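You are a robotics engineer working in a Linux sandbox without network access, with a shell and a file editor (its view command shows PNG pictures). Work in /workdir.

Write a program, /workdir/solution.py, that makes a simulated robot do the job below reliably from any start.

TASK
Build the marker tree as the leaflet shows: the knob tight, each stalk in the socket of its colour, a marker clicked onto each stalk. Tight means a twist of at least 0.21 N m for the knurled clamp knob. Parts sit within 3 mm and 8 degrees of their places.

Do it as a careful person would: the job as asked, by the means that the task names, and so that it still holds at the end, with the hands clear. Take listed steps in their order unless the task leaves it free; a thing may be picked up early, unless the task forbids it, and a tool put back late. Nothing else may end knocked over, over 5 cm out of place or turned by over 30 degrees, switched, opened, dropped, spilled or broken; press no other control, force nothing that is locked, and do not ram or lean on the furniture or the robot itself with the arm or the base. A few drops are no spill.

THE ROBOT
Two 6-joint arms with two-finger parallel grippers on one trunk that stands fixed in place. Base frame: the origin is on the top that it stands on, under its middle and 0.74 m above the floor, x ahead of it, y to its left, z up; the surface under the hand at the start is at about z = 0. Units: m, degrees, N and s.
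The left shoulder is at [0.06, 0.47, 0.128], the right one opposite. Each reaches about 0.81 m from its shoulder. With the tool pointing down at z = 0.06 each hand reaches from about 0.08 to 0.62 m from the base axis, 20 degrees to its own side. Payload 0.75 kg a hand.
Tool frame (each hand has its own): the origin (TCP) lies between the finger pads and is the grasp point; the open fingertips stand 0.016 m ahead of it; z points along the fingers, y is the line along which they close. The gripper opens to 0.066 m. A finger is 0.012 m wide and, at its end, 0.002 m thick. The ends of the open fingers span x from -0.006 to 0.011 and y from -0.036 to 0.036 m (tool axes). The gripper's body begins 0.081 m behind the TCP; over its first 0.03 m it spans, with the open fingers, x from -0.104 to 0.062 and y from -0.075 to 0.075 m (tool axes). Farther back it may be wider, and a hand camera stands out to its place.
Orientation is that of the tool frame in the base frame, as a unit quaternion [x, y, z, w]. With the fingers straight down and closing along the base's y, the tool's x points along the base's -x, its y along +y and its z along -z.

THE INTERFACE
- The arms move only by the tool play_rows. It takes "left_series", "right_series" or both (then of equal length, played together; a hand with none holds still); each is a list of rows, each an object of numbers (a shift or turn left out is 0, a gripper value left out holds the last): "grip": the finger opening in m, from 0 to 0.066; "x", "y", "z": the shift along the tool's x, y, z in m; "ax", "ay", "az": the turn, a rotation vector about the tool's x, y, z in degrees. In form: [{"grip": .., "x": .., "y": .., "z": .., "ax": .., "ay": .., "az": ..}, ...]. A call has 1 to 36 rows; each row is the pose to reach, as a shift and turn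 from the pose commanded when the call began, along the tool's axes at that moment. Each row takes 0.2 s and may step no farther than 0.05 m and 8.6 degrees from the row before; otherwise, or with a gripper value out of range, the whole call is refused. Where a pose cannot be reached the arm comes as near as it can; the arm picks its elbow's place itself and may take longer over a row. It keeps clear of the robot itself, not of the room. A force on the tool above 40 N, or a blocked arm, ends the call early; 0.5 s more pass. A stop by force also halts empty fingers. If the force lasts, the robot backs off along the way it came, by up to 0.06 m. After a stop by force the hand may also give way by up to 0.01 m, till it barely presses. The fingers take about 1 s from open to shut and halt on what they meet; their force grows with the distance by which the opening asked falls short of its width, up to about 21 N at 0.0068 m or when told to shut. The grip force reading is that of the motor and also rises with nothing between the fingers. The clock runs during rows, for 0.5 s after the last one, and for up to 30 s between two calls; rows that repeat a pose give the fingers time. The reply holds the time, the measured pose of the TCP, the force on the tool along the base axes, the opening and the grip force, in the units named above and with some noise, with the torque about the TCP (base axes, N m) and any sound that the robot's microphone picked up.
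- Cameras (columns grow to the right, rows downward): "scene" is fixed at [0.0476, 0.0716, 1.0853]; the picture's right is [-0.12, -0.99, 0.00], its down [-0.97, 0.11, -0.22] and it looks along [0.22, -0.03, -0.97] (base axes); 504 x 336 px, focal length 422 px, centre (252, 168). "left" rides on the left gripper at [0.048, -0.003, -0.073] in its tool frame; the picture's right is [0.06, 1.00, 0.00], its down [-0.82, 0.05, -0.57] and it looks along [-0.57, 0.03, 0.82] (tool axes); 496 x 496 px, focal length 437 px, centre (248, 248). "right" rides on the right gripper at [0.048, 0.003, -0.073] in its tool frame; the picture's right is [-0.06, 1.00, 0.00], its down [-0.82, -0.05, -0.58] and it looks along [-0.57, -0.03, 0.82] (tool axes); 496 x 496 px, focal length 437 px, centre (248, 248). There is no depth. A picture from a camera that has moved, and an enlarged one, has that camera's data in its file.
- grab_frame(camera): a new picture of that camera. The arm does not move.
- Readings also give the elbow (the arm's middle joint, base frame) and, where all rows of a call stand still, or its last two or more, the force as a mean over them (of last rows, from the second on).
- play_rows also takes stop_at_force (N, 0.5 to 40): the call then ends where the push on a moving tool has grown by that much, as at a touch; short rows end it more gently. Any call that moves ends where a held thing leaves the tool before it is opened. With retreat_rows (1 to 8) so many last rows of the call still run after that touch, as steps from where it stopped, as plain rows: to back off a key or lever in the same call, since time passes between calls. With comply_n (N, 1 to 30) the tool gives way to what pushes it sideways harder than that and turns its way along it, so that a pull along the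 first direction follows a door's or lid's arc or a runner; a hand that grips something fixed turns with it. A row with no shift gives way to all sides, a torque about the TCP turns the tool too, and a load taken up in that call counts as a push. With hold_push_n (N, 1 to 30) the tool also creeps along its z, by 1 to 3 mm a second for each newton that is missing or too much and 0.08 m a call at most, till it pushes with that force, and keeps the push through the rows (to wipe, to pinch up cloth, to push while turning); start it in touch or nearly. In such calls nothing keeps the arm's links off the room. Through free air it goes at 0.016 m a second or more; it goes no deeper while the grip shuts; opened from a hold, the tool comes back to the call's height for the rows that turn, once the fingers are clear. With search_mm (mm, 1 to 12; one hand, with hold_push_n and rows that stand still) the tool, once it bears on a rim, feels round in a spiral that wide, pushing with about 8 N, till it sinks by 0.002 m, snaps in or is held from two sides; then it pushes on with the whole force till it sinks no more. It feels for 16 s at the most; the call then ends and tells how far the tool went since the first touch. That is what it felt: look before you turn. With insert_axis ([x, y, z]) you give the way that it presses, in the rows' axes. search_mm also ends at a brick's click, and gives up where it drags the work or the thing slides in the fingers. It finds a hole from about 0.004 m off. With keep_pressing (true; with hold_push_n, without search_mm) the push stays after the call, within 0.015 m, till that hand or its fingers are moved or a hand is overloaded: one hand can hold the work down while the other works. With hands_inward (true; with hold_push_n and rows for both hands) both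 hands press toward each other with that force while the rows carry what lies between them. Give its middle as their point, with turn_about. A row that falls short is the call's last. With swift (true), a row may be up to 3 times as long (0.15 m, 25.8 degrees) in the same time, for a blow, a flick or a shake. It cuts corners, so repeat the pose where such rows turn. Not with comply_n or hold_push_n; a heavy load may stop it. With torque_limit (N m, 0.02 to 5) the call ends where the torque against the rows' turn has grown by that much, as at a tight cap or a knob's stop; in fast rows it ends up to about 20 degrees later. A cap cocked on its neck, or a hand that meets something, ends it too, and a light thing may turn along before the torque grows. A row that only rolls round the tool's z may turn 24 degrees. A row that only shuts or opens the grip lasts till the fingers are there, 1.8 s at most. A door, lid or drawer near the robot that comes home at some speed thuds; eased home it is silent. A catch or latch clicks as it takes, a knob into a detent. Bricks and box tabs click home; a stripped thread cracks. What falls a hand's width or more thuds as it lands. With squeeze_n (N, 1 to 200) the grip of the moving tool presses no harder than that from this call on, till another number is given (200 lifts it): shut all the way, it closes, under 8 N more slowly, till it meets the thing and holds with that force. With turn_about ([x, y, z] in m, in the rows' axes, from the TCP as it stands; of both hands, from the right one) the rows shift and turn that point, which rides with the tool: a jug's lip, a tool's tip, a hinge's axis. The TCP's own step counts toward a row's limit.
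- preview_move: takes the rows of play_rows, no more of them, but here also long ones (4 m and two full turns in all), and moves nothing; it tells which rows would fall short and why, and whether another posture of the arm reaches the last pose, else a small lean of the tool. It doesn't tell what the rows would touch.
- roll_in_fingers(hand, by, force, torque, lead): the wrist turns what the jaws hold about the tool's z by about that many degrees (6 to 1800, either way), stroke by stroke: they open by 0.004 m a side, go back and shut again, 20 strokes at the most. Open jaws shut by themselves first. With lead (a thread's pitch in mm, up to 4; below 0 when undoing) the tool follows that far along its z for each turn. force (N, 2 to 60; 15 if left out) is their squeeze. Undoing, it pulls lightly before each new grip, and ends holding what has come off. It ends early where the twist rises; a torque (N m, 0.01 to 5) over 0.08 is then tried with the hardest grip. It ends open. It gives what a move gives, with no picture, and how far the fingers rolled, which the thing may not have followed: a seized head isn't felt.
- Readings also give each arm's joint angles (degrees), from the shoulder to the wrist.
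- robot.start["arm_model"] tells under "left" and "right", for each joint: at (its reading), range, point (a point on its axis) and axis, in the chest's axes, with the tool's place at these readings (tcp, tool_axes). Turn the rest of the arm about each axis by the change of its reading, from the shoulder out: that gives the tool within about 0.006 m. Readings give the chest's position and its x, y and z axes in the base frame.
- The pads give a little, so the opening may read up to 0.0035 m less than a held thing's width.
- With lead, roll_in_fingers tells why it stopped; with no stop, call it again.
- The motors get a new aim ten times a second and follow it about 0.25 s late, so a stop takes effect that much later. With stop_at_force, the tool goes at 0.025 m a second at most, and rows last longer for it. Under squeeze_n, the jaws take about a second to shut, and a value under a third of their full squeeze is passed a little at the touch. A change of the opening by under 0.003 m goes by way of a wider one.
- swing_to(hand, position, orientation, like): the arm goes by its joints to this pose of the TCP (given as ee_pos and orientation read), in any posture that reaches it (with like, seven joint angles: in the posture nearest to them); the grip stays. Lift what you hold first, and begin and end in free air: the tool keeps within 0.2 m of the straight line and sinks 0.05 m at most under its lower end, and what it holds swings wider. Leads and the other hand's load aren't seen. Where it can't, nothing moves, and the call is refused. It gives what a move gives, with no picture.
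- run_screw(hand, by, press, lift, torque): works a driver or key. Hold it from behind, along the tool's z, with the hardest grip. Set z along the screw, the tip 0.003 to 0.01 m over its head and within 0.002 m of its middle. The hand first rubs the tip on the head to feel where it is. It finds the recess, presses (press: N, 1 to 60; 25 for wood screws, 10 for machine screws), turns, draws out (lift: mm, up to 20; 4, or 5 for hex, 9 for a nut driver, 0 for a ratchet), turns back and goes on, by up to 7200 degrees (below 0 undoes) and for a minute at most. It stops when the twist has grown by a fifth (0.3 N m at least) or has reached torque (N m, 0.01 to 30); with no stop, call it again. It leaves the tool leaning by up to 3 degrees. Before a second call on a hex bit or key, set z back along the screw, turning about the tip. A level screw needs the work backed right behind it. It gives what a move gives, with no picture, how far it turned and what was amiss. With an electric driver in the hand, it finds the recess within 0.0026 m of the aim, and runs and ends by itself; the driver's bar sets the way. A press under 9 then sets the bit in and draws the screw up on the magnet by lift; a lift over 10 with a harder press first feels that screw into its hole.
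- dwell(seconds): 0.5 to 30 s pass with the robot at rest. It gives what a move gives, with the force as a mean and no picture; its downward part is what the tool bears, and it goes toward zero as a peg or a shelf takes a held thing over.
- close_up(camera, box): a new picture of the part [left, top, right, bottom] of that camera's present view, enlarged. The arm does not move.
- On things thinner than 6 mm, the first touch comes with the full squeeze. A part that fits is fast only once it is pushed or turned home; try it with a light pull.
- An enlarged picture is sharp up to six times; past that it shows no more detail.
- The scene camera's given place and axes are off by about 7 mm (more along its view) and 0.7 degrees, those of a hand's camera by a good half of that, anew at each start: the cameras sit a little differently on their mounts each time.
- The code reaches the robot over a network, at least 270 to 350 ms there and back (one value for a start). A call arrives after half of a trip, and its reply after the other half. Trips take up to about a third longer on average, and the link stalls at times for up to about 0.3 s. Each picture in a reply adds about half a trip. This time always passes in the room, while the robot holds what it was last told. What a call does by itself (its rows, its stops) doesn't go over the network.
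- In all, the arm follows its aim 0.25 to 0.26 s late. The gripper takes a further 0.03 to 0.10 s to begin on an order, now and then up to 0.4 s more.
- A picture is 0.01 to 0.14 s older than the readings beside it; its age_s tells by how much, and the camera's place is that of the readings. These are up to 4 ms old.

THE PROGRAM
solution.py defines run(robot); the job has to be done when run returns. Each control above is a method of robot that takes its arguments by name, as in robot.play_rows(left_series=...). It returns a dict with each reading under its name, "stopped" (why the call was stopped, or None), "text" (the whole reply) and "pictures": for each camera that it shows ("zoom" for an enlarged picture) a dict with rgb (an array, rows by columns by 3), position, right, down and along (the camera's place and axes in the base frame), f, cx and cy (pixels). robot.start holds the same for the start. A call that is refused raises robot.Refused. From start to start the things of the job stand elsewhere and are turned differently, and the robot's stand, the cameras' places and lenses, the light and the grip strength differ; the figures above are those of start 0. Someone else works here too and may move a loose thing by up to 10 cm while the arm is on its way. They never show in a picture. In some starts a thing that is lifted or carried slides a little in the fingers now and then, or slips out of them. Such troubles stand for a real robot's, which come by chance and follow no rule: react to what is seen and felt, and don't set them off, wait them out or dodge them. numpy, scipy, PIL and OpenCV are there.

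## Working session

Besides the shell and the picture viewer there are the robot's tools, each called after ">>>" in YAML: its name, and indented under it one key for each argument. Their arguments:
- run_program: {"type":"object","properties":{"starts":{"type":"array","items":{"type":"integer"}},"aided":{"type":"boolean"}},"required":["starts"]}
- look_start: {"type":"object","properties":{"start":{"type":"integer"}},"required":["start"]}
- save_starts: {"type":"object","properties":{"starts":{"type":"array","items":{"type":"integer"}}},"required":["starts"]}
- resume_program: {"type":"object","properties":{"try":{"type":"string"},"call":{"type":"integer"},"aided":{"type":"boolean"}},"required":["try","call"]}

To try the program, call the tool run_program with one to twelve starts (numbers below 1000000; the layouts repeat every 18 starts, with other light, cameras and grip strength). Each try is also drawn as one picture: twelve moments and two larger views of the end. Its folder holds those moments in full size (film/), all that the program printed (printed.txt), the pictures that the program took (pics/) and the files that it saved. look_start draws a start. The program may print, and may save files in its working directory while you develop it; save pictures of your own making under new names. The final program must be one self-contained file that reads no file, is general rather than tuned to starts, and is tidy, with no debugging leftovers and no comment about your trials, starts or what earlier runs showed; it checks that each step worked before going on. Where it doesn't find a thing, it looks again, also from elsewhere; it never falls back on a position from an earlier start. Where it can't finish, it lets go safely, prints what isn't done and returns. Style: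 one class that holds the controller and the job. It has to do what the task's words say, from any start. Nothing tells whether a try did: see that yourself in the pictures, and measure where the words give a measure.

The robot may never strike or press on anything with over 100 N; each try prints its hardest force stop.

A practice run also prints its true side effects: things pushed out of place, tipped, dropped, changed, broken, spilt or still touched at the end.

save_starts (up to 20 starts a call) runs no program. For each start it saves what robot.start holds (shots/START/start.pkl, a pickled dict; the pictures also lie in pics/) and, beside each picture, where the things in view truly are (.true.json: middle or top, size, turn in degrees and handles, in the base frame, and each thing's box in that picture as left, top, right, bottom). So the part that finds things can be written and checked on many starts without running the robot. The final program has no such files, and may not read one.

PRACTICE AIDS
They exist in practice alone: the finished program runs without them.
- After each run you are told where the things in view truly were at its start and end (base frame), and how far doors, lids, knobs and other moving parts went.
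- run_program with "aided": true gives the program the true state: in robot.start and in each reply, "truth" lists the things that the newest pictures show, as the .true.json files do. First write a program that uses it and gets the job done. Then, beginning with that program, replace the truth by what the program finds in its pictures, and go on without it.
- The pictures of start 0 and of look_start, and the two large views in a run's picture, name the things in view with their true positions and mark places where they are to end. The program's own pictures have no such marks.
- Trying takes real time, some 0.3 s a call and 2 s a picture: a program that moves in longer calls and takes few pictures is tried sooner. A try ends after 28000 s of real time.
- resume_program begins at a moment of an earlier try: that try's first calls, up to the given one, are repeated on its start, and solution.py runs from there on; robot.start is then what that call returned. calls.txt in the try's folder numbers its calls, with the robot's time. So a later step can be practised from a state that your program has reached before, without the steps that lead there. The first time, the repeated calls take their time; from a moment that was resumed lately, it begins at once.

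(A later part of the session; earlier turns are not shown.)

```bash
cd /workdir; cat src/p5.py src/p6.py src/p9.py
```

```text
    # ------------------------------------------------------------------------------------- handling

    def pad(self, side, name):
        """The frame between the fingers at which they hold this part."""
        return self.place(side) @ shift(GRIPS[name].pad[0], 0, GRIPS[name].pad[1])

    def holds(self, side):
        return bool(self.arms[side].held) and self.arms[side].opening > 3

    def grasp(self, plan):
        """Closes the fingers on a part, looking at it again and again on the way."""
        name, side, arm = plan.name, plan.side, self.arms[plan.side]
        hand = HAND_BODY + finger_room(opening_for(name))

        def tool(back=0):
            return self.place(name) @ plan.grip @ shift(z=-back)

        self.park(other_side(side))
        for swerve in (0, 60, -60):
            if not arm.fingers_seen:
                self.look_at(side, self.place(name)[:3, 3], 300, swerve)
        obstacles = self.obstacles(side)
        self.go_to(side, tool(next((back for back in (100, 70) if self.strain(side, tool(back), hand, obstacles) < np.inf), 45)))
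        self.set_fingers(side, opening_for(name))
        self.confirm(side, name)
        self.go_to(side, tool(30))
        self.confirm(side, name)
        if self.clearance(side, self.line_to(side, tool())[-1], hand, self.obstacles(side)) < 0:
            raise Failed(f"there is no room for the hand at {label(name)}")
        self.glide(side, tool(5), ease=False)
        self.confirm(side, name)
        for _ in range(3):
            if max(abs(between(self.place(side), tool())[:3])) > 1.2:
                self.steer(side, tool())
        self.set_fingers(side, 0)
        if abs(arm.opening + 1.5 - GRIPS[name].width) > 4:
            raise Failed(f"the fingers missed {label(name)}")

    def take(self, plan):
        name, side = plan.name, plan.side
        self.grasp(plan)
        tool, pose = self.place(side), self.place(name)
        aside = (inv(tool) @ pose @ plan.grip)[1, 3]
        self.arms[side].held, self.caught = name, False
        self.seats.pop(name, None)
        self.fallen.discard(name)
        self.anchor(name, shift(*-aside * tool[:3, 1]) @ pose, (1.2, 0.4, 1.2, 1.2, 2.5, 1.2), side, self.pad(side, name))
        self.glide(side, shift(z=28) @ tool, 6, False)
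        self.confirm(side)

    def choose_goal(self, side, goals):
        """The easiest goal for the held part, as it lies in the fingers; None if there is none."""
        name = self.arms[side].held
        hand = HAND_BODY + finger_room(opening_for(name) - 6)
        cost, goal = self.best_goal(side, inv(self.belief.frames[name].local), goals, hand, self.obstacles(side))
        return goal if cost < np.inf else None

    def over_seat(self, name, parent, seat):
        return between(self.place(parent) @ seat, self.place(name))

    def line_up(self, side, parent, seat, clear, entry):
        """Brings the held part down over its seat in steps that shrink, each making up for the error of the last."""
        name = self.arms[side].held

        def tool(height):
            return self.place(parent) @ shift(z=height) @ seat @ inv(self.belief.frames[name].local)

        self.park(other_side(side))
        self.go_to(side, tool(min(clear + 45, HOVER)))
        self.confirm(side, parent)
        self.glide(side, tool(clear + 14), ease=False)
        self.confirm(side, parent)
        for count in range(12):
            miss = apart(self.place(parent) @ seat, self.place(name))
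            height = miss[2] - entry
            if height < 3.5 and norm(miss[:2]) < 0.9 or height < 0.5:
                return
            lower = entry + max(2, height - 8, 0.45 * height)
            self.steer(side, tool(min(lower, miss[2])), self.belief.frames[name].local[:3, 3])
            if count == 1:
                self.confirm(side, parent)

    def lower(self, side, parent, seat, push):
        """Lowers the held part until it clicks, or is held up so that the aim runs ahead of it by push."""
        name, ahead = self.arms[side].held, 0
        height = apart(self.place(parent) @ seat, self.place(name))[2]
        while ahead < push and height > -3 and not self.caught:
            stride, before = np.clip(height - 2, 3.5, 5), height
            self.advance(side, -stride * Z)
            height = apart(self.place(parent) @ seat, self.place(name))[2]
            ahead += stride - (before - height)

    def let_go(self, side):
        """Opens the fingers and draws back; where the part is has to be seen anew."""
        arm = self.arms[side]
        if arm.held:
            self.forget(arm.held)
            if not self.holds(side):
                self.fallen.add(arm.held)
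        arm.held, self.caught = None, False
        self.set_fingers(side, min(arm.opening + 15, FULL_OPENING))
        self.back_off(side, -45 * self.place(side)[:3, 2])

    def set_down(self, side, goals):
        """Puts the held part on the table, at one of the goals."""
        name, goal = self.arms[side].held, self.choose_goal(side, goals)
        if goal is None:
            raise Failed(f"there is no place to put {label(name)} down")
        self.line_up(side, None, goal, 0, 3)
        self.lower(side, None, goal, 6)
        pose = self.place(name)
        self.let_go(side)
        self.anchor(name, shift(*pose[:2, 3] - goal[:2, 3]) @ goal, (3, 3, 0.3, 0.1, 0.1, 3))
        self.confirm(side, name)

    def insert(self, side, step, seat):
        """Brings the held part onto its seat, and fails, still holding it, if it does not go home."""
        name = self.arms[side].held
        x, y, angle = RETRY_SHIFTS[len(self.jams) % len(RETRY_SHIFTS)]
        self.line_up(side, step.parent, shift(x, y) @ seat @ turn(Z, angle), step.clear, step.entry)
        self.lower(side, step.parent, seat, step.push)
        if step is KNOB_STEP:
            home = self.start_thread(side)
        elif name in MARKERS:
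            home = self.caught
        else:
            self.confirm(side)
            home = apart(self.place(step.parent) @ seat, self.place(name))[2] < 4
        if not home:
            self.jams.append(seat)
            raise Failed(f"{label(name)} did not go home")

    def check_seat(self, side, name, step, seat, highest=2.5):
        """Sees whether a part that was let go is on its seat, and records it if so."""
        def seen_in(view):
            self.anchor(name, self.place(step.parent) @ seat, (0.5, 0.5, 4, 2, 2, 2), step.parent)
            if view and self.track(view, step.parent) is not False and self.see(view, name):
                return True
            del self.belief.frames[name]

        middle = carry(self.place(step.parent) @ seat, SKINS[name].mean(0))
        self.seats.pop(name, None)
        if not (seen_in(self.picture(side)) or any(seen_in(self.look_at(side, middle, 200, swerve, 10)) for swerve in (0, 70))):
            self.fallen.add(name)
            raise Failed(f"{label(name)} is not on its seat")
        miss = self.over_seat(name, step.parent, seat)
        if miss[2] > highest or norm(miss[3:5]) > 6:
            raise Failed(f"{label(name)} sits too high or askew")
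        self.fallen.discard(name)
        self.seats[name] = step.parent, self.belief.frames[name].local

    # ------------------------------------------------------------------------------------- the knob

    def free_roll(self, side):
        """The least and the greatest roll that the hand is free to make from here."""
        obstacles = self.obstacles(side)

        def free(angle):
            joints = self.arms[side].joints - SIDES[side] * angle * np.eye(6)[5]
            return abs(joints[5]) < 155 and self.clearance(side, joints, HAND_BODY, obstacles) > 8

        return [max(itertools.takewhile(free, range(way, 32 * way, way)), key=abs, default=0) for way in (-10, 10)]

    def start_thread(self, side):
        """Turns the knob back on the stud and then on, and tries with a light pull whether the thread has it."""
        back, on = self.free_roll(side)
        self.roll(side, back, 12)
        self.caught = True
        self.roll(side, on - back, 12, torque_limit=0.15)
        height = self.place(side)[2, 3]
        self.advance(side, 10 * Z)
        self.caught = self.place(side)[2, 3] - height < 3.5
        self.regain_aim(side)
        self.unsettle("foot", (2, 2, 0, 0, 0, 2))
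        return self.caught

    def twist(self, side):
        """The torque with which the wrist turns the hand, friction included."""
        return np.dot(self.reply[side + "_ft_torque"], -self.place(side)[:3, 2])

    def turn_home(self, side, span, friction):
        """Twists on in small steps until the knob resists firmly or the fingers keep slipping; returns the peak twist."""
        twists = []
        for _ in range(int(span / 4)):
            self.roll(side, 4, 2.1, 2)
            twists.append(self.twist(side) - friction)
            firm = sum(twist > 0.1 for twist in twists)
            if sum(twist > FIRM_TWIST for twist in twists) > 1 or firm > 12 or len(twists) > 12 and not firm:
                break
        return np.mean(sorted(twists)[-2:])

    def tighten(self):
        """Runs the knob down stroke by stroke, and twists it tight."""
        self.locate("knob")
        plan = self.plan("knob", [(0, self.place("knob"))], True)
        if plan.cost == np.inf:
            raise Failed("no hand can get at the knob")
        side, frictions, snug, twist = plan.side, [], False, 0
        self.grasp(plan)
        span = np.ptp(self.free_roll(side))
        for _ in range(int(2400 / max(span, 60)) + 5):
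            self.set_fingers(side, GRIPS["knob"].width + 12)
            self.roll(side, self.free_roll(side)[0], hold=2)
            frictions.append(-self.twist(side))
            self.set_fingers(side, 0)
            if snug:
                twist = self.turn_home(side, span, max(np.median(frictions), 0.08) + 0.03)
                snug = twist > 0.1
            else:
                self.advance(side, -THREAD_PITCH * span / 360 * Z)
                snug = not self.roll(side, span, 12, torque_limit=0.15)
            if twist > LEAST_TWIST:
                break
        self.let_go(side)
        self.unsettle("foot", (3, 3, 0, 0, 0, 4))
        self.check_seat(side, "knob", KNOB_STEP, KNOB_STEP.seat, KNOB_STEP.entry)
        if twist <= LEAST_TWIST or self.over_seat("knob", "cross", KNOB_STEP.seat)[2] > 2:
            raise Failed("the knob is not tight on the washer")
        self.tight = True
        print(f"The knob holds a twist of {twist:.2f} N m.")

    # ------------------------------------------------------------------------------------ the steps

    def is_done(self, step):
        return self.tight if step is TIGHT_STEP else any(name in step.parts for name in self.seated_on(step.parent))

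    def to_do(self):
        return [step for step in STEPS if not self.is_done(step)]

    def spare(self, step):
        """The parts that could serve for a step."""
        return [name for name in step.parts if name not in MARKERS or name not in self.seats]

    def goals(self, step):
        """The poses that a step's part may take, each with its cost; one at which it jammed costs more."""
        seats = zip(self.turn_costs, spun(step.seat, 90)) if step is CROSS_STEP else ((0, seat) for seat in spun(step.seat))
        return [(cost + 2 * sum(abs(between(seat, jam)[5]) < 40 for jam in self.jams), self.place(step.parent) @ seat)
                for cost, seat in seats]

    def plan_step(self, step, goals):
        plans = [self.plan(name, goals, step is KNOB_STEP) for name in self.spare(step) if self.known(name)]
        return min(plans, key=lambda plan: plan.cost, default=None)

    def pretend(self, step, name, quarter):
        """Takes a step as done with this part, and the cross as standing at this quarter turn."""
        self.seats[name] = step.parent, step.seat @ turn(Z, 90 * quarter)
        self.anchor(name, self.place(step.parent) @ self.seats[name][1], SEATED, step.parent)

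    def rehearse(self, quarter):
        """Goes through the remaining steps in mind; a list of (step, plan)."""
        plans = []
        with self.imagining():
            for step in self.to_do():
                if step.parts and self.known(step.parent):
                    seats = [step.seat @ turn(Z, 90 * quarter)] if step is CROSS_STEP else spun(step.seat, 30)
                    plan = self.plan_step(step, [(0, self.place(step.parent) @ seat) for seat in seats])
                    if plan:
                        plans.append((step, plan))
                        self.pretend(step, plan.name, quarter)
        return plans

    def could_mount(self, step, name, pose, quarter):
        """Whether a part at this pose could be mounted once the steps before its own are done."""
        with self.imagining():
            self.anchor(name, pose, ON_TABLE)
            for earlier in itertools.takewhile(lambda other: other is not step, self.to_do()):
                for part in [part for part in self.spare(earlier) if part != name][:1]:
                    self.pretend(earlier, part, quarter)
            return self.plan(name, self.goals(step), step is KNOB_STEP).cost < np.inf

    def free_spots(self, name):
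        """Poses on bare table with room round them, those within easy reach of both arms first."""
        room = 125 if name in ("cross", *SOCKETS) else 55
        taken = self.obstacles("left", name)
        taken = taken[taken[:, 2] < 120]
        disc = np.array([(x, y, 0) for x in range(-30, 31, 6) for y in range(-30, 31, 6)])
        tone = self.table_view.tone
        for x, y in sorted(itertools.product(range(120, 441, 20), range(-340, 341, 20)),
                           key=lambda spot: np.hypot(spot[0] - 60, abs(spot[1]) + 470) + 2 * max(200 - spot[0], 0)):
            patch = sample(tone, project(self.table_view, self.place("scene"), disc + (x, y, 0)))
            if (np.min(norm(taken[:, :2] - (x, y), axis=1) - taken[:, 3]) > room and np.ptp(patch, axis=0).max() < 0.15
                    and norm(self.place("foot")[:2, 3] - (x, y)) > room + 75):
                yield shift(x, y)

    @staticmethod
    def ways_to_rest(name, spot):
        """Lists of goals at a spot; within a list the part rests alike."""
        standing = [[(0, pose) for pose in spun(spot)]]
        lying = [[(1, spot @ rest)] for rest in resting_poses(name)[1::5 if name in SOCKETS else 2]]
        return lying if name in SOCKETS else standing + lying

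    def relay(self, step, name, quarter):
        """Moves a part to a spot from which it can be mounted when its turn comes."""
        spots = []
        for spot in self.free_spots(name):
            if len(spots) < 12 and all(norm(spot - other) > 50 for other in spots):
                spots.append(spot)
        for ways in zip(*(self.ways_to_rest(name, spot) for spot in spots)):
            for goals in ways:
                plan = self.plan(name, goals)
                if plan.cost < np.inf and self.could_mount(step, name, goals[0][1], quarter):
                    self.take(plan)
                    return self.set_down(plan.side, goals)
        raise Failed(f"no hand can bring {label(name)} to its seat")

    def put_aside(self, side):
        name = self.arms[side].held
        spots = sorted(self.free_spots(name), key=lambda spot: norm(spot[:2, 3] - (260, 250 * SIDES[side])))[:40:8]
        self.set_down(side, [goal for spot in spots for goals in self.ways_to_rest(name, spot) for goal in goals]
                      + [(9, pose) for spot in spots for pose in spun(spot)])

    def prepare_tree(self):
        """Chooses the turn of the cross that leaves the later steps easiest, and fetches markers that it would shut in."""
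        sides = self.nearer_first(self.place("foot")[:3, 3])
        if not any(self.measure_boss(side, swerve) for swerve in (0, 50, -50) for side in sides):
            raise Failed("the square boss of the foot does not show")
        rehearsals = [self.rehearse(quarter) for quarter in range(4)]
        self.turn_costs = [sum(min(plan.cost, 25) for _, plan in plans[1:]) for plans in rehearsals]
        quarter = np.argmin([sum(min(plan.cost, 25) for _, plan in plans) for plans in rehearsals])
        for step, plan in rehearsals[quarter]:
            if plan.name in MARKERS and plan.cost == np.inf and not any(map(self.holds, SIDES)):
                self.relay(step, plan.name, quarter)

    def fetch(self, step):
        self.locate(*self.spare(step))
        plan = self.plan_step(step, self.goals(step))
        if plan.cost == np.inf:
            self.relay(step, plan.name, 0)
            plan = self.plan_step(step, self.goals(step))
        if plan.cost == np.inf:
            raise Failed(f"no hand can bring {label(plan.name)} to its seat")
        self.take(plan)

    def mount(self, step):
        self.locate(step.parent)
        if step is CROSS_STEP and not self.turn_costs:
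            self.prepare_tree()
        if not any(map(self.holds, SIDES)):
            self.fetch(step)
        side = next(filter(self.holds, SIDES))
        name, goal = self.arms[side].held, self.choose_goal(side, self.goals(step))
        askew = step is KNOB_STEP and angle_between(-self.place(name)[:3, 2], self.place(side)[:3, 2]) > 6
        if name not in step.parts or goal is None or askew:
            self.put_aside(side)
            raise Failed(f"{label(name)} has to be taken anew")
        seat = inv(self.place(step.parent)) @ goal
        try:
            self.insert(side, step, seat)
        except Failed:
            if not self.caught and (self.holds(side) or name in MARKERS or not self.known(step.parent)):
                raise
        self.let_go(side)
        self.check_seat(side, name, step, seat, step.entry if step is KNOB_STEP else 2.5)

    def inspect(self):
        """Looks the tree over, and strikes off stalks and markers that are not on it."""
        self.locate("foot")
        top = self.place("foot")[:3, 3] + 110 * Z
        sides = self.nearer_first(top)
        views = list(filter(None, (self.look_at(side, top, 300, swerve, 20) for side in sides for swerve in (25, -25))))
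        for name in (*MARKERS, *SOCKETS):
            verdicts = [view.seen.get(name) for view in views]
            if name in self.seats and self.root(name) == "foot" and True not in verdicts and verdicts.count(False) > 1:
                print(f"{label(name).capitalize()} is no longer on the tree.")
                for gone in (*self.seated_on(name), name):
                    self.seats.pop(gone)
                    self.fallen.add(gone)
                self.forget(name)

    def recover(self):
        """Brings the hands clear after a failure; a part that is still held stays in the fingers."""
        for side, arm in self.arms.items():
            if self.holds(side) and not self.caught:
                self.back_off(side, 40 * Z)
            elif max(abs(arm.joints - PARKED)) > 5:
                self.let_go(side)

    def build(self):
        tries, upset, inspected = Counter(), False, False
        while max(tries.values(), default=0) < TRIES and (self.to_do() or not inspected):
            step = next(iter(self.to_do()), None)
            try:
                if upset:
                    self.recover()
                if step is TIGHT_STEP:
                    self.tighten()
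                elif step:
                    self.mount(step)
                else:
                    self.inspect()
                upset, inspected, self.jams = False, step is None, []
            except Failed as trouble:
                title = step.title if step else "the last look"
                print(f"Trouble with {title}: {trouble}.")
                tries[title] += 1
                upset = True

    def withdraw(self):
        """Puts down what is still held and takes both hands away."""
        for side in SIDES:
            for action in (self.put_aside, self.let_go, self.park):
                try:
                    if self.arms[side].held or action == self.park:
                        action(side)
                except Failed as trouble:
                    print(f"Trouble in withdrawing the {side} hand: {trouble}.")

    def run(self):
        try:
            self.survey()
        except Failed as trouble:
            print(f"Trouble with the first look round: {trouble}.")
        if self.known("foot"):
            self.build()
        self.withdraw()
        titles = [step.title for step in self.to_do()]
        print("Not done: " + "; ".join(titles) + "." if titles else "The marker tree is built.")


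def run(robot):
    MarkerTreeJob(robot).run()
```

```bash
cd /workdir; cat dev/tail.py dev/t0.py dev/t16.py dev/m.py dev/ed.py dev/jall.py
```

```text
# ---- development wrapper
import base64, zlib, pickle, time, os, sys, traceback
np.set_printoptions(precision=1,suppress=True,linewidth=200)
class Dev(MarkerTreeJob):
    def __init__(s,robot):
        s.out=open('dev.txt','w');s.log=[('start',{},robot.start)];s.n=0;s.npic=0;s.moves=[];s.view=None;s.t0=time.time()
        if STATES:
            key=[k for k in STATES if k is None or abs(k-robot.start['t'])<.06][0];vars(s).update(pickle.loads(zlib.decompress(base64.b64decode(STATES[key]))));s.robot=robot;s.reply=robot.start
            if 'left_ee_pos' in robot.start: s.read(robot.start)
            s.table_view=None
            if not hasattr(s,'lenses'): s.lenses={c:SimpleNamespace(focal=437,centre=np.array([248,248]),size=np.array([496,496])) for c in SIDES}
        else: super().__init__(robot)
    def say(s,*a): print('[%d t%.0f r%.0f]'%(s.n,s.reply['t'],time.time()-s.t0),*a,file=s.out,flush=True)
    def flush(s):
        if s.view is not None:
            v=s.view;s.view=None;k=2 if v.size[0]<600 else 1
            im=cv2.resize(np.clip(v.rgb,0,255).astype(np.uint8),None,fx=k,fy=k,interpolation=cv2.INTER_CUBIC).copy()
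            for name in s.bodies(v):
                if name=='leaflet' and k==2: continue
                e=s.edges(v,name)
                if not len(e.pixels): continue
                m,f=find_edges(v,e,e.pixels,2.5)
                for a,ok,b in zip(e.pixels,f&(abs(m)<1.2),e.bounding):
                    cv2.circle(im,(int((a[0]*k-.5)*16),int((a[1]*k-.5)*16)),18,(0,255,0) if ok else (255,0,255) if b else (0,160,255),-1,cv2.LINE_AA,4)
            cv2.imwrite('o%03d.jpg'%v.n,im[...,::-1],[1,85])
    def ask(s,control,**kw):
        s.flush();r=super().ask(control,**kw);s.n+=1;s.log.append((control,kw,r))
        x=[l for l in r['text'].split('\n') if not l.startswith(('left_','right_','chest','t:','left joints','right joints'))]
        if control not in('grab_frame','close_up') and (any(x) or r.get('stopped')): s.say(control,r.get('stopped') or '',' | '.join(x)[:400])
        return r
    def free_spots(s,n):
        if s.table_view is None: s.overview()
        return super().free_spots(n)
    def keep(s,v): v.n=s.n;s.view=v;return v
    def picture(s,c):
        v=s.keep(super().picture(c))
        if c in SIDES: v.state=s.state();pickle.dump(v.state,open('s%03d.pkl'%s.n,'wb'))
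        return v
    def enlarged(s,*a): return s.keep(super().enlarged(*a))
    def overview(s): return s.keep(super().overview())
    def state(s): return copy.deepcopy({k:v for k,v in vars(s).items() if k not in('robot','out','log','n','npic','moves','view','t0','reply','table_view')})
    def mark(s,tag): s.say('MARK',tag);pickle.dump(s.state(),open('m_%s.pkl'%tag.replace(' ','_'),'wb'))
    def load(s,f): vars(s).update(pickle.load(open(f,'rb')));s.read(s.robot.start)
    def support(s,v,n): s.sup=super().support(v,n);return s.sup
    def fit(s,*a): s.chi=super().fit(*a);return s.chi
    def see(s,v,n,*a,**k):
        rel=lambda:(inv(s.place(v.camera))@s.place(n))
        s.sup=s.chi=-1;a0=rel();r=super().see(v,n,*a,**k)
        if r is not None: s.say('  see',v.camera[0],n,r,'sup %.2f chi %.0f'%(s.sup,s.chi),between(a0,rel()),s.place(n)[:3,3])
        return r
    def find(s,v,n,*a):
        r=super().find(v,n,*a);s.say('  find',v.camera[0],n,r,*((s.place(n)[:3,3],'tilt %.0f'%angle_between(s.place(n)[:3,2],Z),'sup %.2f'%s.support(v,n)) if r else ()));return r
    def steer(s,side,pose,point=(0,0,0)):
        m=apart(s.place(side),pose,point);super().steer(side,pose,point);s.say('steer',m,'->',apart(s.place(side),pose,point))
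    def follow(s,side,w,pace=40,free=True,ease=True):
        a=s.arms[side];q0=a.joints;lag=a.lag.copy();super().follow(side,w,pace,free,ease)
        s.moves.append((side,q0,w[-2] if len(w)>1 else q0,w[-1],a.joints,lag,free,pace))
        s.say('move',side[0],len(w),'q',w[-1],'err',np.array2string(a.joints-w[-1],precision=2),linkage(side,a.joints).tool[:3,3]-linkage(side,w[-1]).tool[:3,3])
    def tr(s,*names):
        s.say('TRUTH',*[f"{t['name'][-6:]} {np.array(t['centre'])*1000} y{t['yaw']} t{t['tilt']};" for t in s.reply.get('truth',[]) if not names or any(n in t['name'] for n in names)])
    def mount(s,step):
        s.say('STEP',step.title);s.mark('%03d'%s.n)
        try: super().mount(step)
        except Failed as e: s.say('FAIL',e);raise
    def tighten(s):
        s.say('STEP tighten');s.mark('%03d'%s.n)
        try: super().tighten()
        except Failed as e: s.say('FAIL',e);raise
    def inspect(s): s.say('STEP inspect');s.mark('%03d'%s.n);super().inspect()
    def grasp(s,p):
        s.say('PLAN',p.name,p.side,'%.1f'%p.cost,'tilt %.0f'%angle_between(-p.grip[:3,2],Z),s.place(p.name)[:3,3]);super().grasp(p);s.say('GRASP open %.1f'%s.arms[p.side].opening,between(s.place(p.side),s.place(p.name)@p.grip))
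    def rehearse(s,q):
        r=super().rehearse(q);s.say('REHEARSE',q,' '.join('%s:%.1f'%(p.name[:3],p.cost) for _,p in r));return r
    def line_up(s,side,parent,seat,*a):
        super().line_up(side,parent,seat,*a);s.say('LINED',apart(s.place(parent)@seat,s.place(s.arms[side].held)),'open %.1f'%s.arms[side].opening)
    def lower(s,side,parent,seat,*a):
        super().lower(side,parent,seat,*a);s.say('LOWERED',apart(s.place(parent)@seat,s.place(s.arms[side].held)),'open %.1f'%s.arms[side].opening,s.reply[side+'_force'])
    def advance(s,side,m,*a):
        p=s.place(side)[:3,3];super().advance(side,m,*a);s.say('advance',m[2],s.place(side)[:3,3]-p,s.reply[side+'_force'])
    def roll(s,side,*a,**k):
        r=super().roll(side,*a,**k);s.say('roll',a,r,'q6 %.1f'%s.arms[side].joints[5],'twist %.2f'%s.twist(side),'open %.1f'%s.arms[side].opening,s.place(side)[:3,3]);return r
    def check_seat(s,side,name,step,seat,*a):
        try: super().check_seat(side,name,step,seat,*a)
        finally: s.say('SEAT',name,s.over_seat(name,step.parent,seat) if s.known(name) else None)
    def report(s):
        for side in SIDES: s.say(side,'offsets',s.belief.errors[s.slots[side+' offsets']],'sag',np.array2string(s.belief.errors[s.slots[side+' sag']],precision=2),'cam',s.belief.errors[s.slots[side+' camera']],'lag',np.array2string(s.arms[side].lag.ravel(),precision=2))
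        s.say(*[f'{n}:{s.place(n)[:3,3]}' for n in MODELS if s.known(n)])
def run(robot):
    d=Dev(robot)
    try: job(d)
    except Exception: print(traceback.format_exc()[-1500:]);d.say(traceback.format_exc())
    finally:
        d.flush();d.report();pickle.dump(d.log,open('log.pkl','wb'));pickle.dump(d.moves,open('moves.pkl','wb'))
import sys,time,pickle,glob,json
sys.path.insert(0,'/workdir/dev')
exec(''.join(open(f).read() for f in sorted(glob.glob('/workdir/src/p?.py'))))
np.set_printoptions(precision=1,suppress=True,linewidth=170)
def overlay(j,view,names=None,k=1):
    im=cv2.resize(view.rgb,None,fx=k,fy=k,interpolation=cv2.INTER_CUBIC).copy()
    for name in names or j.bodies(view):
        e=j.edges(view,name)
        if not len(e.pixels): continue
        m,f=find_edges(view,e,e.pixels,2.5)
        for a,ok,b in zip(e.pixels,f&(abs(m)<1.2),e.bounding):
            cv2.circle(im,(int((a[0]*k-.5)*16),int((a[1]*k-.5)*16)),11,(0,255,0) if ok else (255,0,255) if b else (0,160,255),-1,cv2.LINE_AA,4)
    return im
def truth(s):
    T={}
    for f in glob.glob(f'/workdir/shots/{s%18}/pics/*.true.json'):
        for t in json.load(open(f))['things']: T[(t['name'],tuple(t['centre']))]=t
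    return list(T.values())
def stitch(L):
    pics=[list(x['pictures'].values())[0] for n,kw,x in L[1:] if x.get('pictures')]
    whole=cv2.resize(pics[0]['rgb'],None,fx=3,fy=3).astype(np.float32)
    for p in pics[1:]:
        x,y=int(756-p['cx']),int(504-p['cy']);part=whole[y:y+336,x:x+504]
        part[:]=p['rgb']*(part.mean((0,1))/p['rgb'].mean((0,1)))
    return prepare(np.clip(whole,0,255).astype(np.uint8),pics[1]['f'],(756,504),'scene')
def at(run,n):
    d=glob.glob(f'/workdir/runs/{run}*')[0];L=pickle.load(open(d+'/log.pkl','rb'))
    j=MarkerTreeJob.__new__(MarkerTreeJob);vars(j).update(pickle.load(open(d+'/s%03d.pkl'%n,'rb')))
    c=L[n][1]['camera'];p=L[n][2]['pictures'][c];j.log=L
    return j,prepare(p['rgb'],p['f'],(p['cx'],p['cy']),camera_frame(c))
exec(open('/workdir/dev/t5.py').read().split('def show')[0].replace("j.fill_rack()","j.fill('rack')"))
for s in map(int,sys.argv[1:]):
    j=setup(s);t=time.time()
    p=j.reply['pictures']['scene'];j.table_view=prepare(p['rgb']*0+200,p['f'],(p['cx'],p['cy']),'scene')
    j.measure_boss=lambda *a:True
    log=[];out=[]
    def take(p): log.append(f'RELAY {p.name} {p.side} {p.cost:.1f} from {j.place(p.name)[:2,3]}');j.p=p
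    def sd(side,goals): j.anchor(j.p.name,goals[0][1],ON_TABLE);log.append(f'to {goals[0][1][:2,3]}')
    j.take,j.set_down=take,sd
    try:
        j.prepare_tree();log.append(str(np.array(j.turn_costs)));out=[]
        for step in STEPS:
            if not step.parts: continue
            pl=j.plan_step(step,j.goals(step))
            if pl is None: out.append('?');continue
            if pl.cost==np.inf: j.relay(step,pl.name,0);pl=j.plan_step(step,j.goals(step))
            g=j.best_goal(pl.side,pl.grip,j.goals(step),HAND_BODY+finger_room(opening_for(pl.name)),j.obstacles(pl.side,pl.name))[1]
            j.seats[pl.name]=step.parent,inv(j.place(step.parent))@g;j.anchor(pl.name,g,SEATED,step.parent)
            out.append(f'{pl.name[:3]}:{pl.side[0]}{angle_between(-pl.grip[:3,2],Z):.0f}/{pl.cost:.1f}')
    except Failed as e: log.append('FAILED '+str(e))
    print(s,*out,'%.0fs'%(time.time()-t),*log,flush=True)
import sys,glob
sys.path.insert(0,'/workdir/dev')
from mont import mont
d=glob.glob(f'/workdir/runs/{sys.argv[1]}*')[0];fs=[]
for x in sys.argv[2].split(','):
    fs+=[f'{d}/o{int(x):03d}.jpg'] if x.isdigit() else sorted(glob.glob(f'{d}/pics/{int(x[1:]):03d}_*.png'))[:1] if x[0]=='p' else glob.glob(f'{d}/film/*')[:0]+[sorted(glob.glob(f'{d}/film/*.png'))[int(x[1:])]]
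mont(fs,'/workdir/v/m.png',int(sys.argv[3]) if len(sys.argv)>3 else 2,int(sys.argv[4]) if len(sys.argv)>4 else 740)
def rep(f,a,b,n=1):
    f='/workdir/src/'+f;s=open(f).read()
    assert s.count(a)==n,(s.count(a),a[:60])
    open(f,'w').write(s.replace(a,b))
def between(f,a,b,new):
    f='/workdir/src/'+f;s=open(f).read()
    assert s.count(a)==1,(s.count(a),a[:60])
    i=s.index(a);k=s.index(b,i+len(a)) if b else len(s)
    open(f,'w').write(s[:i]+new+s[k:])
def job(d):
    d.run()
```

```bash
cd /workdir/runs; for s in 18 19; do echo == $s; grep -E "STEP|FAIL|PLAN|SEAT|REHEARSE" 020_start$s/dev.txt | cut -c1-150; done
```

```text
== 18
[31 t88 r111] STEP the cross on the foot
[35 t99 r129] REHEARSE 0 cro:4.8 was:3.9 kno:4.5 red:2.1 yel:2.8 blu:3.3 gre:6.2 thi:1.5 fir:1.7 fou:1.8 sec:2.3
[35 t99 r138] REHEARSE 1 cro:4.9 was:3.9 kno:4.5 red:2.4 yel:2.8 blu:3.3 gre:6.2 thi:1.5 fou:1.5 fir:1.7 sec:2.9
[35 t99 r149] REHEARSE 2 cro:5.3 was:3.9 kno:4.5 red:2.1 yel:2.8 blu:3.3 gre:6.3 thi:1.5 fou:1.5 fir:1.7 sec:2.3
[35 t99 r162] REHEARSE 3 cro:5.3 was:3.9 kno:4.5 red:2.1 yel:2.8 blu:3.3 gre:6.2 thi:1.5 fou:1.5 fir:1.7 sec:2.6
[35 t99 r162] PLAN cross left 35.0 tilt 15 [188.9 270.8  -0. ]
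[62 t175 r223] FAIL the cross did not go home
[63 t179 r225] STEP the cross on the foot
[83 t210 r262] SEAT cross [-0.2 -0.2 -0.5  0.3 -0.2 -1. ]
[83 t210 r262] STEP the washer on the stud
[83 t210 r263] PLAN washer right 3.9 tilt 0 [372.9  -9.6  -0.3]
[109 t263 r315] FAIL the washer has to be taken anew
[111 t268 r318] STEP the washer on the stud
[111 t268 r319] PLAN washer right 4.1 tilt 0 [ 120.4 -200.2    0. ]
[140 t314 r379] SEAT washer [ 0.4  0.1  1.1  0.6 -1.3 -0. ]
[140 t314 r379] STEP the knob on the stud
[140 t314 r379] PLAN knob left 3.1 tilt 0 [403.7  49.3  -0. ]
[166 t366 r438] SEAT knob [-0.9 -0.1  7.3  0.2 -0.5 -0. ]
[166 t366 r438] STEP tighten
[166 t366 r439] PLAN knob right 2.1 tilt 0 [246.6 -57.2  77.1]
[222 t519 r640] SEAT knob [ 0.2  0.2  0.6 -0.5 -1.  -0. ]
[222 t519 r640] STEP the red stalk in its socket
[222 t519 r641] PLAN red right 2.2 tilt 0 [ 400.  -343.3    5.4]
[252 t580 r695] SEAT red [ 0.4  0.4 -1.4  0.4  0.3 -0. ]
[252 t580 r695] STEP the yellow stalk in its socket
[252 t580 r695] PLAN yellow right 3.1 tilt 0 [ 377.8 -297.1    6.2]
[274 t623 r743] FAIL the yellow stalk did not go home
[275 t626 r750] STEP the yellow stalk in its socket
[293 t653 r788] SEAT yellow [ 0.4 -0.2 -0.7 -0.3  0.2 -0. ]
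[293 t653 r788] STEP the blue stalk in its socket
[293 t653 r789] PLAN blue right 4.9 tilt 15 [ 422.6 -391.5    5.6]
[322 t702 r845] SEAT blue [-0.1 -0.7 -0.6 -1.  -0.   0. ]
[322 t702 r845] STEP the green stalk in its socket
[322 t702 r846] PLAN green right 6.6 tilt 25 [ 354.9 -250.2    6.6]
[326 t717 r860] FAIL the green stalk is not where it was
[328 t724 r865] STEP the green stalk in its socket
[364 t810 r945] PLAN green right 6.6 tilt 25 [ 356.  -250.4    5.9]
[379 t842 r980] FAIL the cross is not where it was
[380 t848 r985] STEP the green stalk in its socket
[384 t855 r997] FAIL the cross is not where it was
[385 t861 r1001] STEP the green stalk in its socket
[389 t868 r1014] FAIL the cross is not where it was
[390 t873 r1018] STEP the green stalk in its socket
[394 t880 r1031] FAIL the cross is not where it was
[395 t885 r1034] STEP the green stalk in its socket
[399 t892 r1048] FAIL the cross is not where it was
[400 t898 r1052] STEP the green stalk in its socket
[404 t904 r1063] FAIL the cross is not where it was
[405 t910 r1067] STEP the green stalk in its socket
[409 t916 r1079] FAIL the cross is not where it was
[410 t922 r1084] STEP the green stalk in its socket
[417 t935 r1107] FAIL the cross is not where it was
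[418 t941 r1113] STEP the green stalk in its socket
[435 t970 r1165] SEAT green [-0.2 -0.5 -0.3 -0.9  0.2 -0. ]
[435 t970 r1165] STEP a marker on the red stalk
[435 t970 r1167] PLAN third marker right 1.4 tilt 15 [ 440.2 -112.8   -0.2]
[462 t1023 r1232] SEAT third marker [-0.4  0.1  0.9 -0.2 -0.2 -0. ]
[462 t1023 r1232] STEP a marker on the yellow stalk
[462 t1023 r1233] PLAN fourth marker right 1.5 tilt 15 [ 335.2 -171.5   -0.2]
[488 t1071 r1284] SEAT fourth marker [-0.9  0.1  2.  -0.1 -0.7 -0. ]
[488 t1071 r1284] STEP a marker on the blue stalk
[488 t1071 r1286] PLAN first marker right 1.7 tilt 15 [ 232.3 -247.9   -0.3]
[514 t1117 r1335] SEAT first marker [-0.5  0.   1.  -0.3 -0.4  0. ]
[514 t1117 r1335] STEP a marker on the green stalk
[514 t1117 r1335] PLAN second marker right 2.5 tilt 15 [ 273.2 -172.7    0.2]
[540 t1178 r1403] SEAT second marker [-1.3 -0.   0.9 -0.5 -7.   0.1]
[540 t1178 r1403] FAIL the second marker sits too high or askew
[542 t1184 r1405] STEP a marker on the green stalk
[542 t1184 r1406] PLAN second marker right 1.4 tilt 15 [ 231.3 -122.4  179. ]
[555 t1208 r1434] FAIL the green stalk is not where it was
[556 t1212 r1437] STEP a marker on the green stalk
[558 t1214 r1441] FAIL the green stalk is not where it was
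[559 t1218 r1444] STEP a marker on the green stalk
[561 t1219 r1447] FAIL the green stalk is not where it was
[562 t1223 r1449] STEP a marker on the green stalk
[564 t1226 r1453] FAIL the green stalk is not where it was
[565 t1230 r1456] STEP a marker on the green stalk
[567 t1232 r1459] FAIL the green stalk is not where it was
[568 t1236 r1462] STEP a marker on the green stalk
[570 t1238 r1466] FAIL the green stalk is not where it was
[571 t1242 r1469] STEP a marker on the green stalk
[573 t1244 r1472] FAIL the green stalk is not where it was
[574 t1248 r1475] STEP a marker on the green stalk
[576 t1251 r1479] FAIL the green stalk is not where it was
[577 t1255 r1482] STEP a marker on the green stalk
[579 t1257 r1486] FAIL the green stalk is not where it was
== 19
[31 t90 r115] STEP the cross on the foot
[34 t95 r129] REHEARSE 0 cro:2.6 was:6.0 kno:inf red:5.3 yel:2.9 blu:4.2 gre:6.0 sec:1.6 fir:1.5 fou:2.3 thi:4.8
[34 t95 r140] REHEARSE 1 cro:2.6 was:5.1 kno:inf red:8.1 yel:4.0 blu:2.9 gre:5.7 sec:1.6 fir:1.7 fou:1.8 thi:3.0
[34 t95 r154] REHEARSE 2 cro:2.6 was:5.3 kno:inf red:4.5 yel:5.2 blu:4.7 gre:5.7 fir:1.5 sec:1.6 fou:3.1 thi:1.9
[34 t95 r167] REHEARSE 3 cro:3.3 was:5.2 kno:inf red:2.2 yel:3.8 blu:7.6 gre:5.7 fir:1.5 sec:1.6 thi:4.8 fou:3.9
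[34 t95 r168] PLAN cross left 61.2 tilt 0 [404.1 301.8   0.2]
[66 t175 r230] SEAT cross [-0.1  0.1  0.1  0.1 -0.3  0.4]
[66 t175 r230] STEP the washer on the stud
[66 t175 r231] PLAN washer right 5.4 tilt 15 [456.8   5.3  -0.4]
[93 t231 r288] FAIL the washer has to be taken anew
[95 t236 r292] STEP the washer on the stud
[95 t236 r292] PLAN washer right 7.3 tilt 15 [ 402.1 -138.8   -0.1]
[100 t244 r300] FAIL there is no room for the hand at the washer
[102 t250 r304] STEP the washer on the stud
[102 t250 r305] PLAN washer left 8.4 tilt 35 [ 401.3 -140.2   -0.4]
[137 t321 r380] SEAT washer [-0.1 -0.5  0.2 -0.3 -2.9  0. ]
[137 t321 r380] STEP the knob on the stud
[137 t321 r382] PLAN knob left 4.3 tilt 25 [456.  -70.1  -0.3]
[161 t364 r429] PLAN knob left 2.5 tilt 0 [242.5 -62.4   0.4]
[188 t412 r487] SEAT knob [ 0.1 -0.1  6.2 -0.6  0.5 -0. ]
[188 t412 r487] STEP tighten
[188 t412 r487] PLAN knob left 2.2 tilt 0 [311.4  54.9  75.9]
[247 t572 r685] SEAT knob [ 0.  -0.   0.6 -1.3 -0.2 -0. ]
[247 t572 r685] STEP the red stalk in its socket
[247 t572 r685] PLAN red right 6.3 tilt 15 [ 248.5 -278.4    6.6]
[278 t635 r757] SEAT red [ 0.3  0.4 -1.8  0.4  1.3  0. ]
[278 t635 r757] STEP the yellow stalk in its socket
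[278 t635 r757] PLAN yellow right 5.3 tilt 25 [ 254.3 -227.5    7. ]
[307 t690 r818] SEAT yellow [-0.   0.2 -0.4  1.5 -1.7  0. ]
[307 t690 r818] STEP the blue stalk in its socket
[307 t690 r819] PLAN blue right 5.3 tilt 15 [ 240.4 -331.     6.6]
[342 t752 r887] SEAT blue [ 0.3  0.5 -1.2  0.  -1.9 -0. ]
[342 t752 r887] STEP the green stalk in its socket
[342 t752 r888] PLAN green left 5.6 tilt 35 [ 260.3 -176.     6.5]
[372 t813 r950] SEAT green [ 0.4 -0.1 -0.1 -1.1  1.2  0. ]
[372 t813 r950] STEP a marker on the red stalk
[372 t813 r953] PLAN second marker left 1.3 tilt 15 [167.2 -24.    0.5]
[396 t860 r1002] SEAT second marker [-0.1  0.5  1.  -0.1 -0.1  0. ]
[396 t860 r1002] STEP a marker on the yellow stalk
[396 t860 r1005] PLAN first marker left 1.9 tilt 15 [135.5  50.1   0. ]
[421 t910 r1059] SEAT first marker [-0.1  0.   0.3  0.4 -0.2 -0. ]
[421 t910 r1059] STEP a marker on the blue stalk
[421 t910 r1060] PLAN fourth marker right 2.8 tilt 25 [ 337.9 -102.2   -0.5]
[449 t968 r1121] SEAT fourth marker [-0.  -0.   0.1 -0.1 -0.8  0. ]
[449 t968 r1121] STEP a marker on the green stalk
[449 t968 r1121] PLAN third marker right 1.9 tilt 15 [ 325.5 -278.5   -0.2]
[479 t1029 r1203] SEAT third marker None
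[479 t1029 r1203] FAIL the third marker is not on its seat
[481 t1037 r1208] STEP a marker on the green stalk
[494 t1053 r1237] PLAN third marker right 6.5 tilt 25 [369.   -6.   -0.4]
[497 t1070 r1250] FAIL the third marker is not where it was
[499 t1079 r1255] STEP a marker on the green stalk
[512 t1095 r1280] PLAN third marker right 6.5 tilt 25 [368.8  -6.1  -0.1]
[515 t1112 r1289] FAIL the third marker is not where it was
[517 t1119 r1293] STEP a marker on the green stalk
[530 t1136 r1327] FAIL no hand can bring the third marker to its seat
[530 t1136 r1327] STEP a marker on the green stalk
[530 t1136 r1335] FAIL no hand can bring the third marker to its seat
[530 t1136 r1335] STEP a marker on the green stalk
[530 t1136 r1342] FAIL no hand can bring the third marker to its seat
[530 t1136 r1342] STEP a marker on the green stalk
[530 t1136 r1353] FAIL no hand can bring the third marker to its seat
[530 t1136 r1353] STEP a marker on the green stalk
[530 t1136 r1361] FAIL no hand can bring the third marker to its seat
[530 t1136 r1361] STEP a marker on the green stalk
[530 t1136 r1371] FAIL no hand can bring the third marker to its seat
[530 t1136 r1371] STEP a marker on the green stalk
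[530 t1136 r1380] FAIL no hand can bring the third marker to its seat
```

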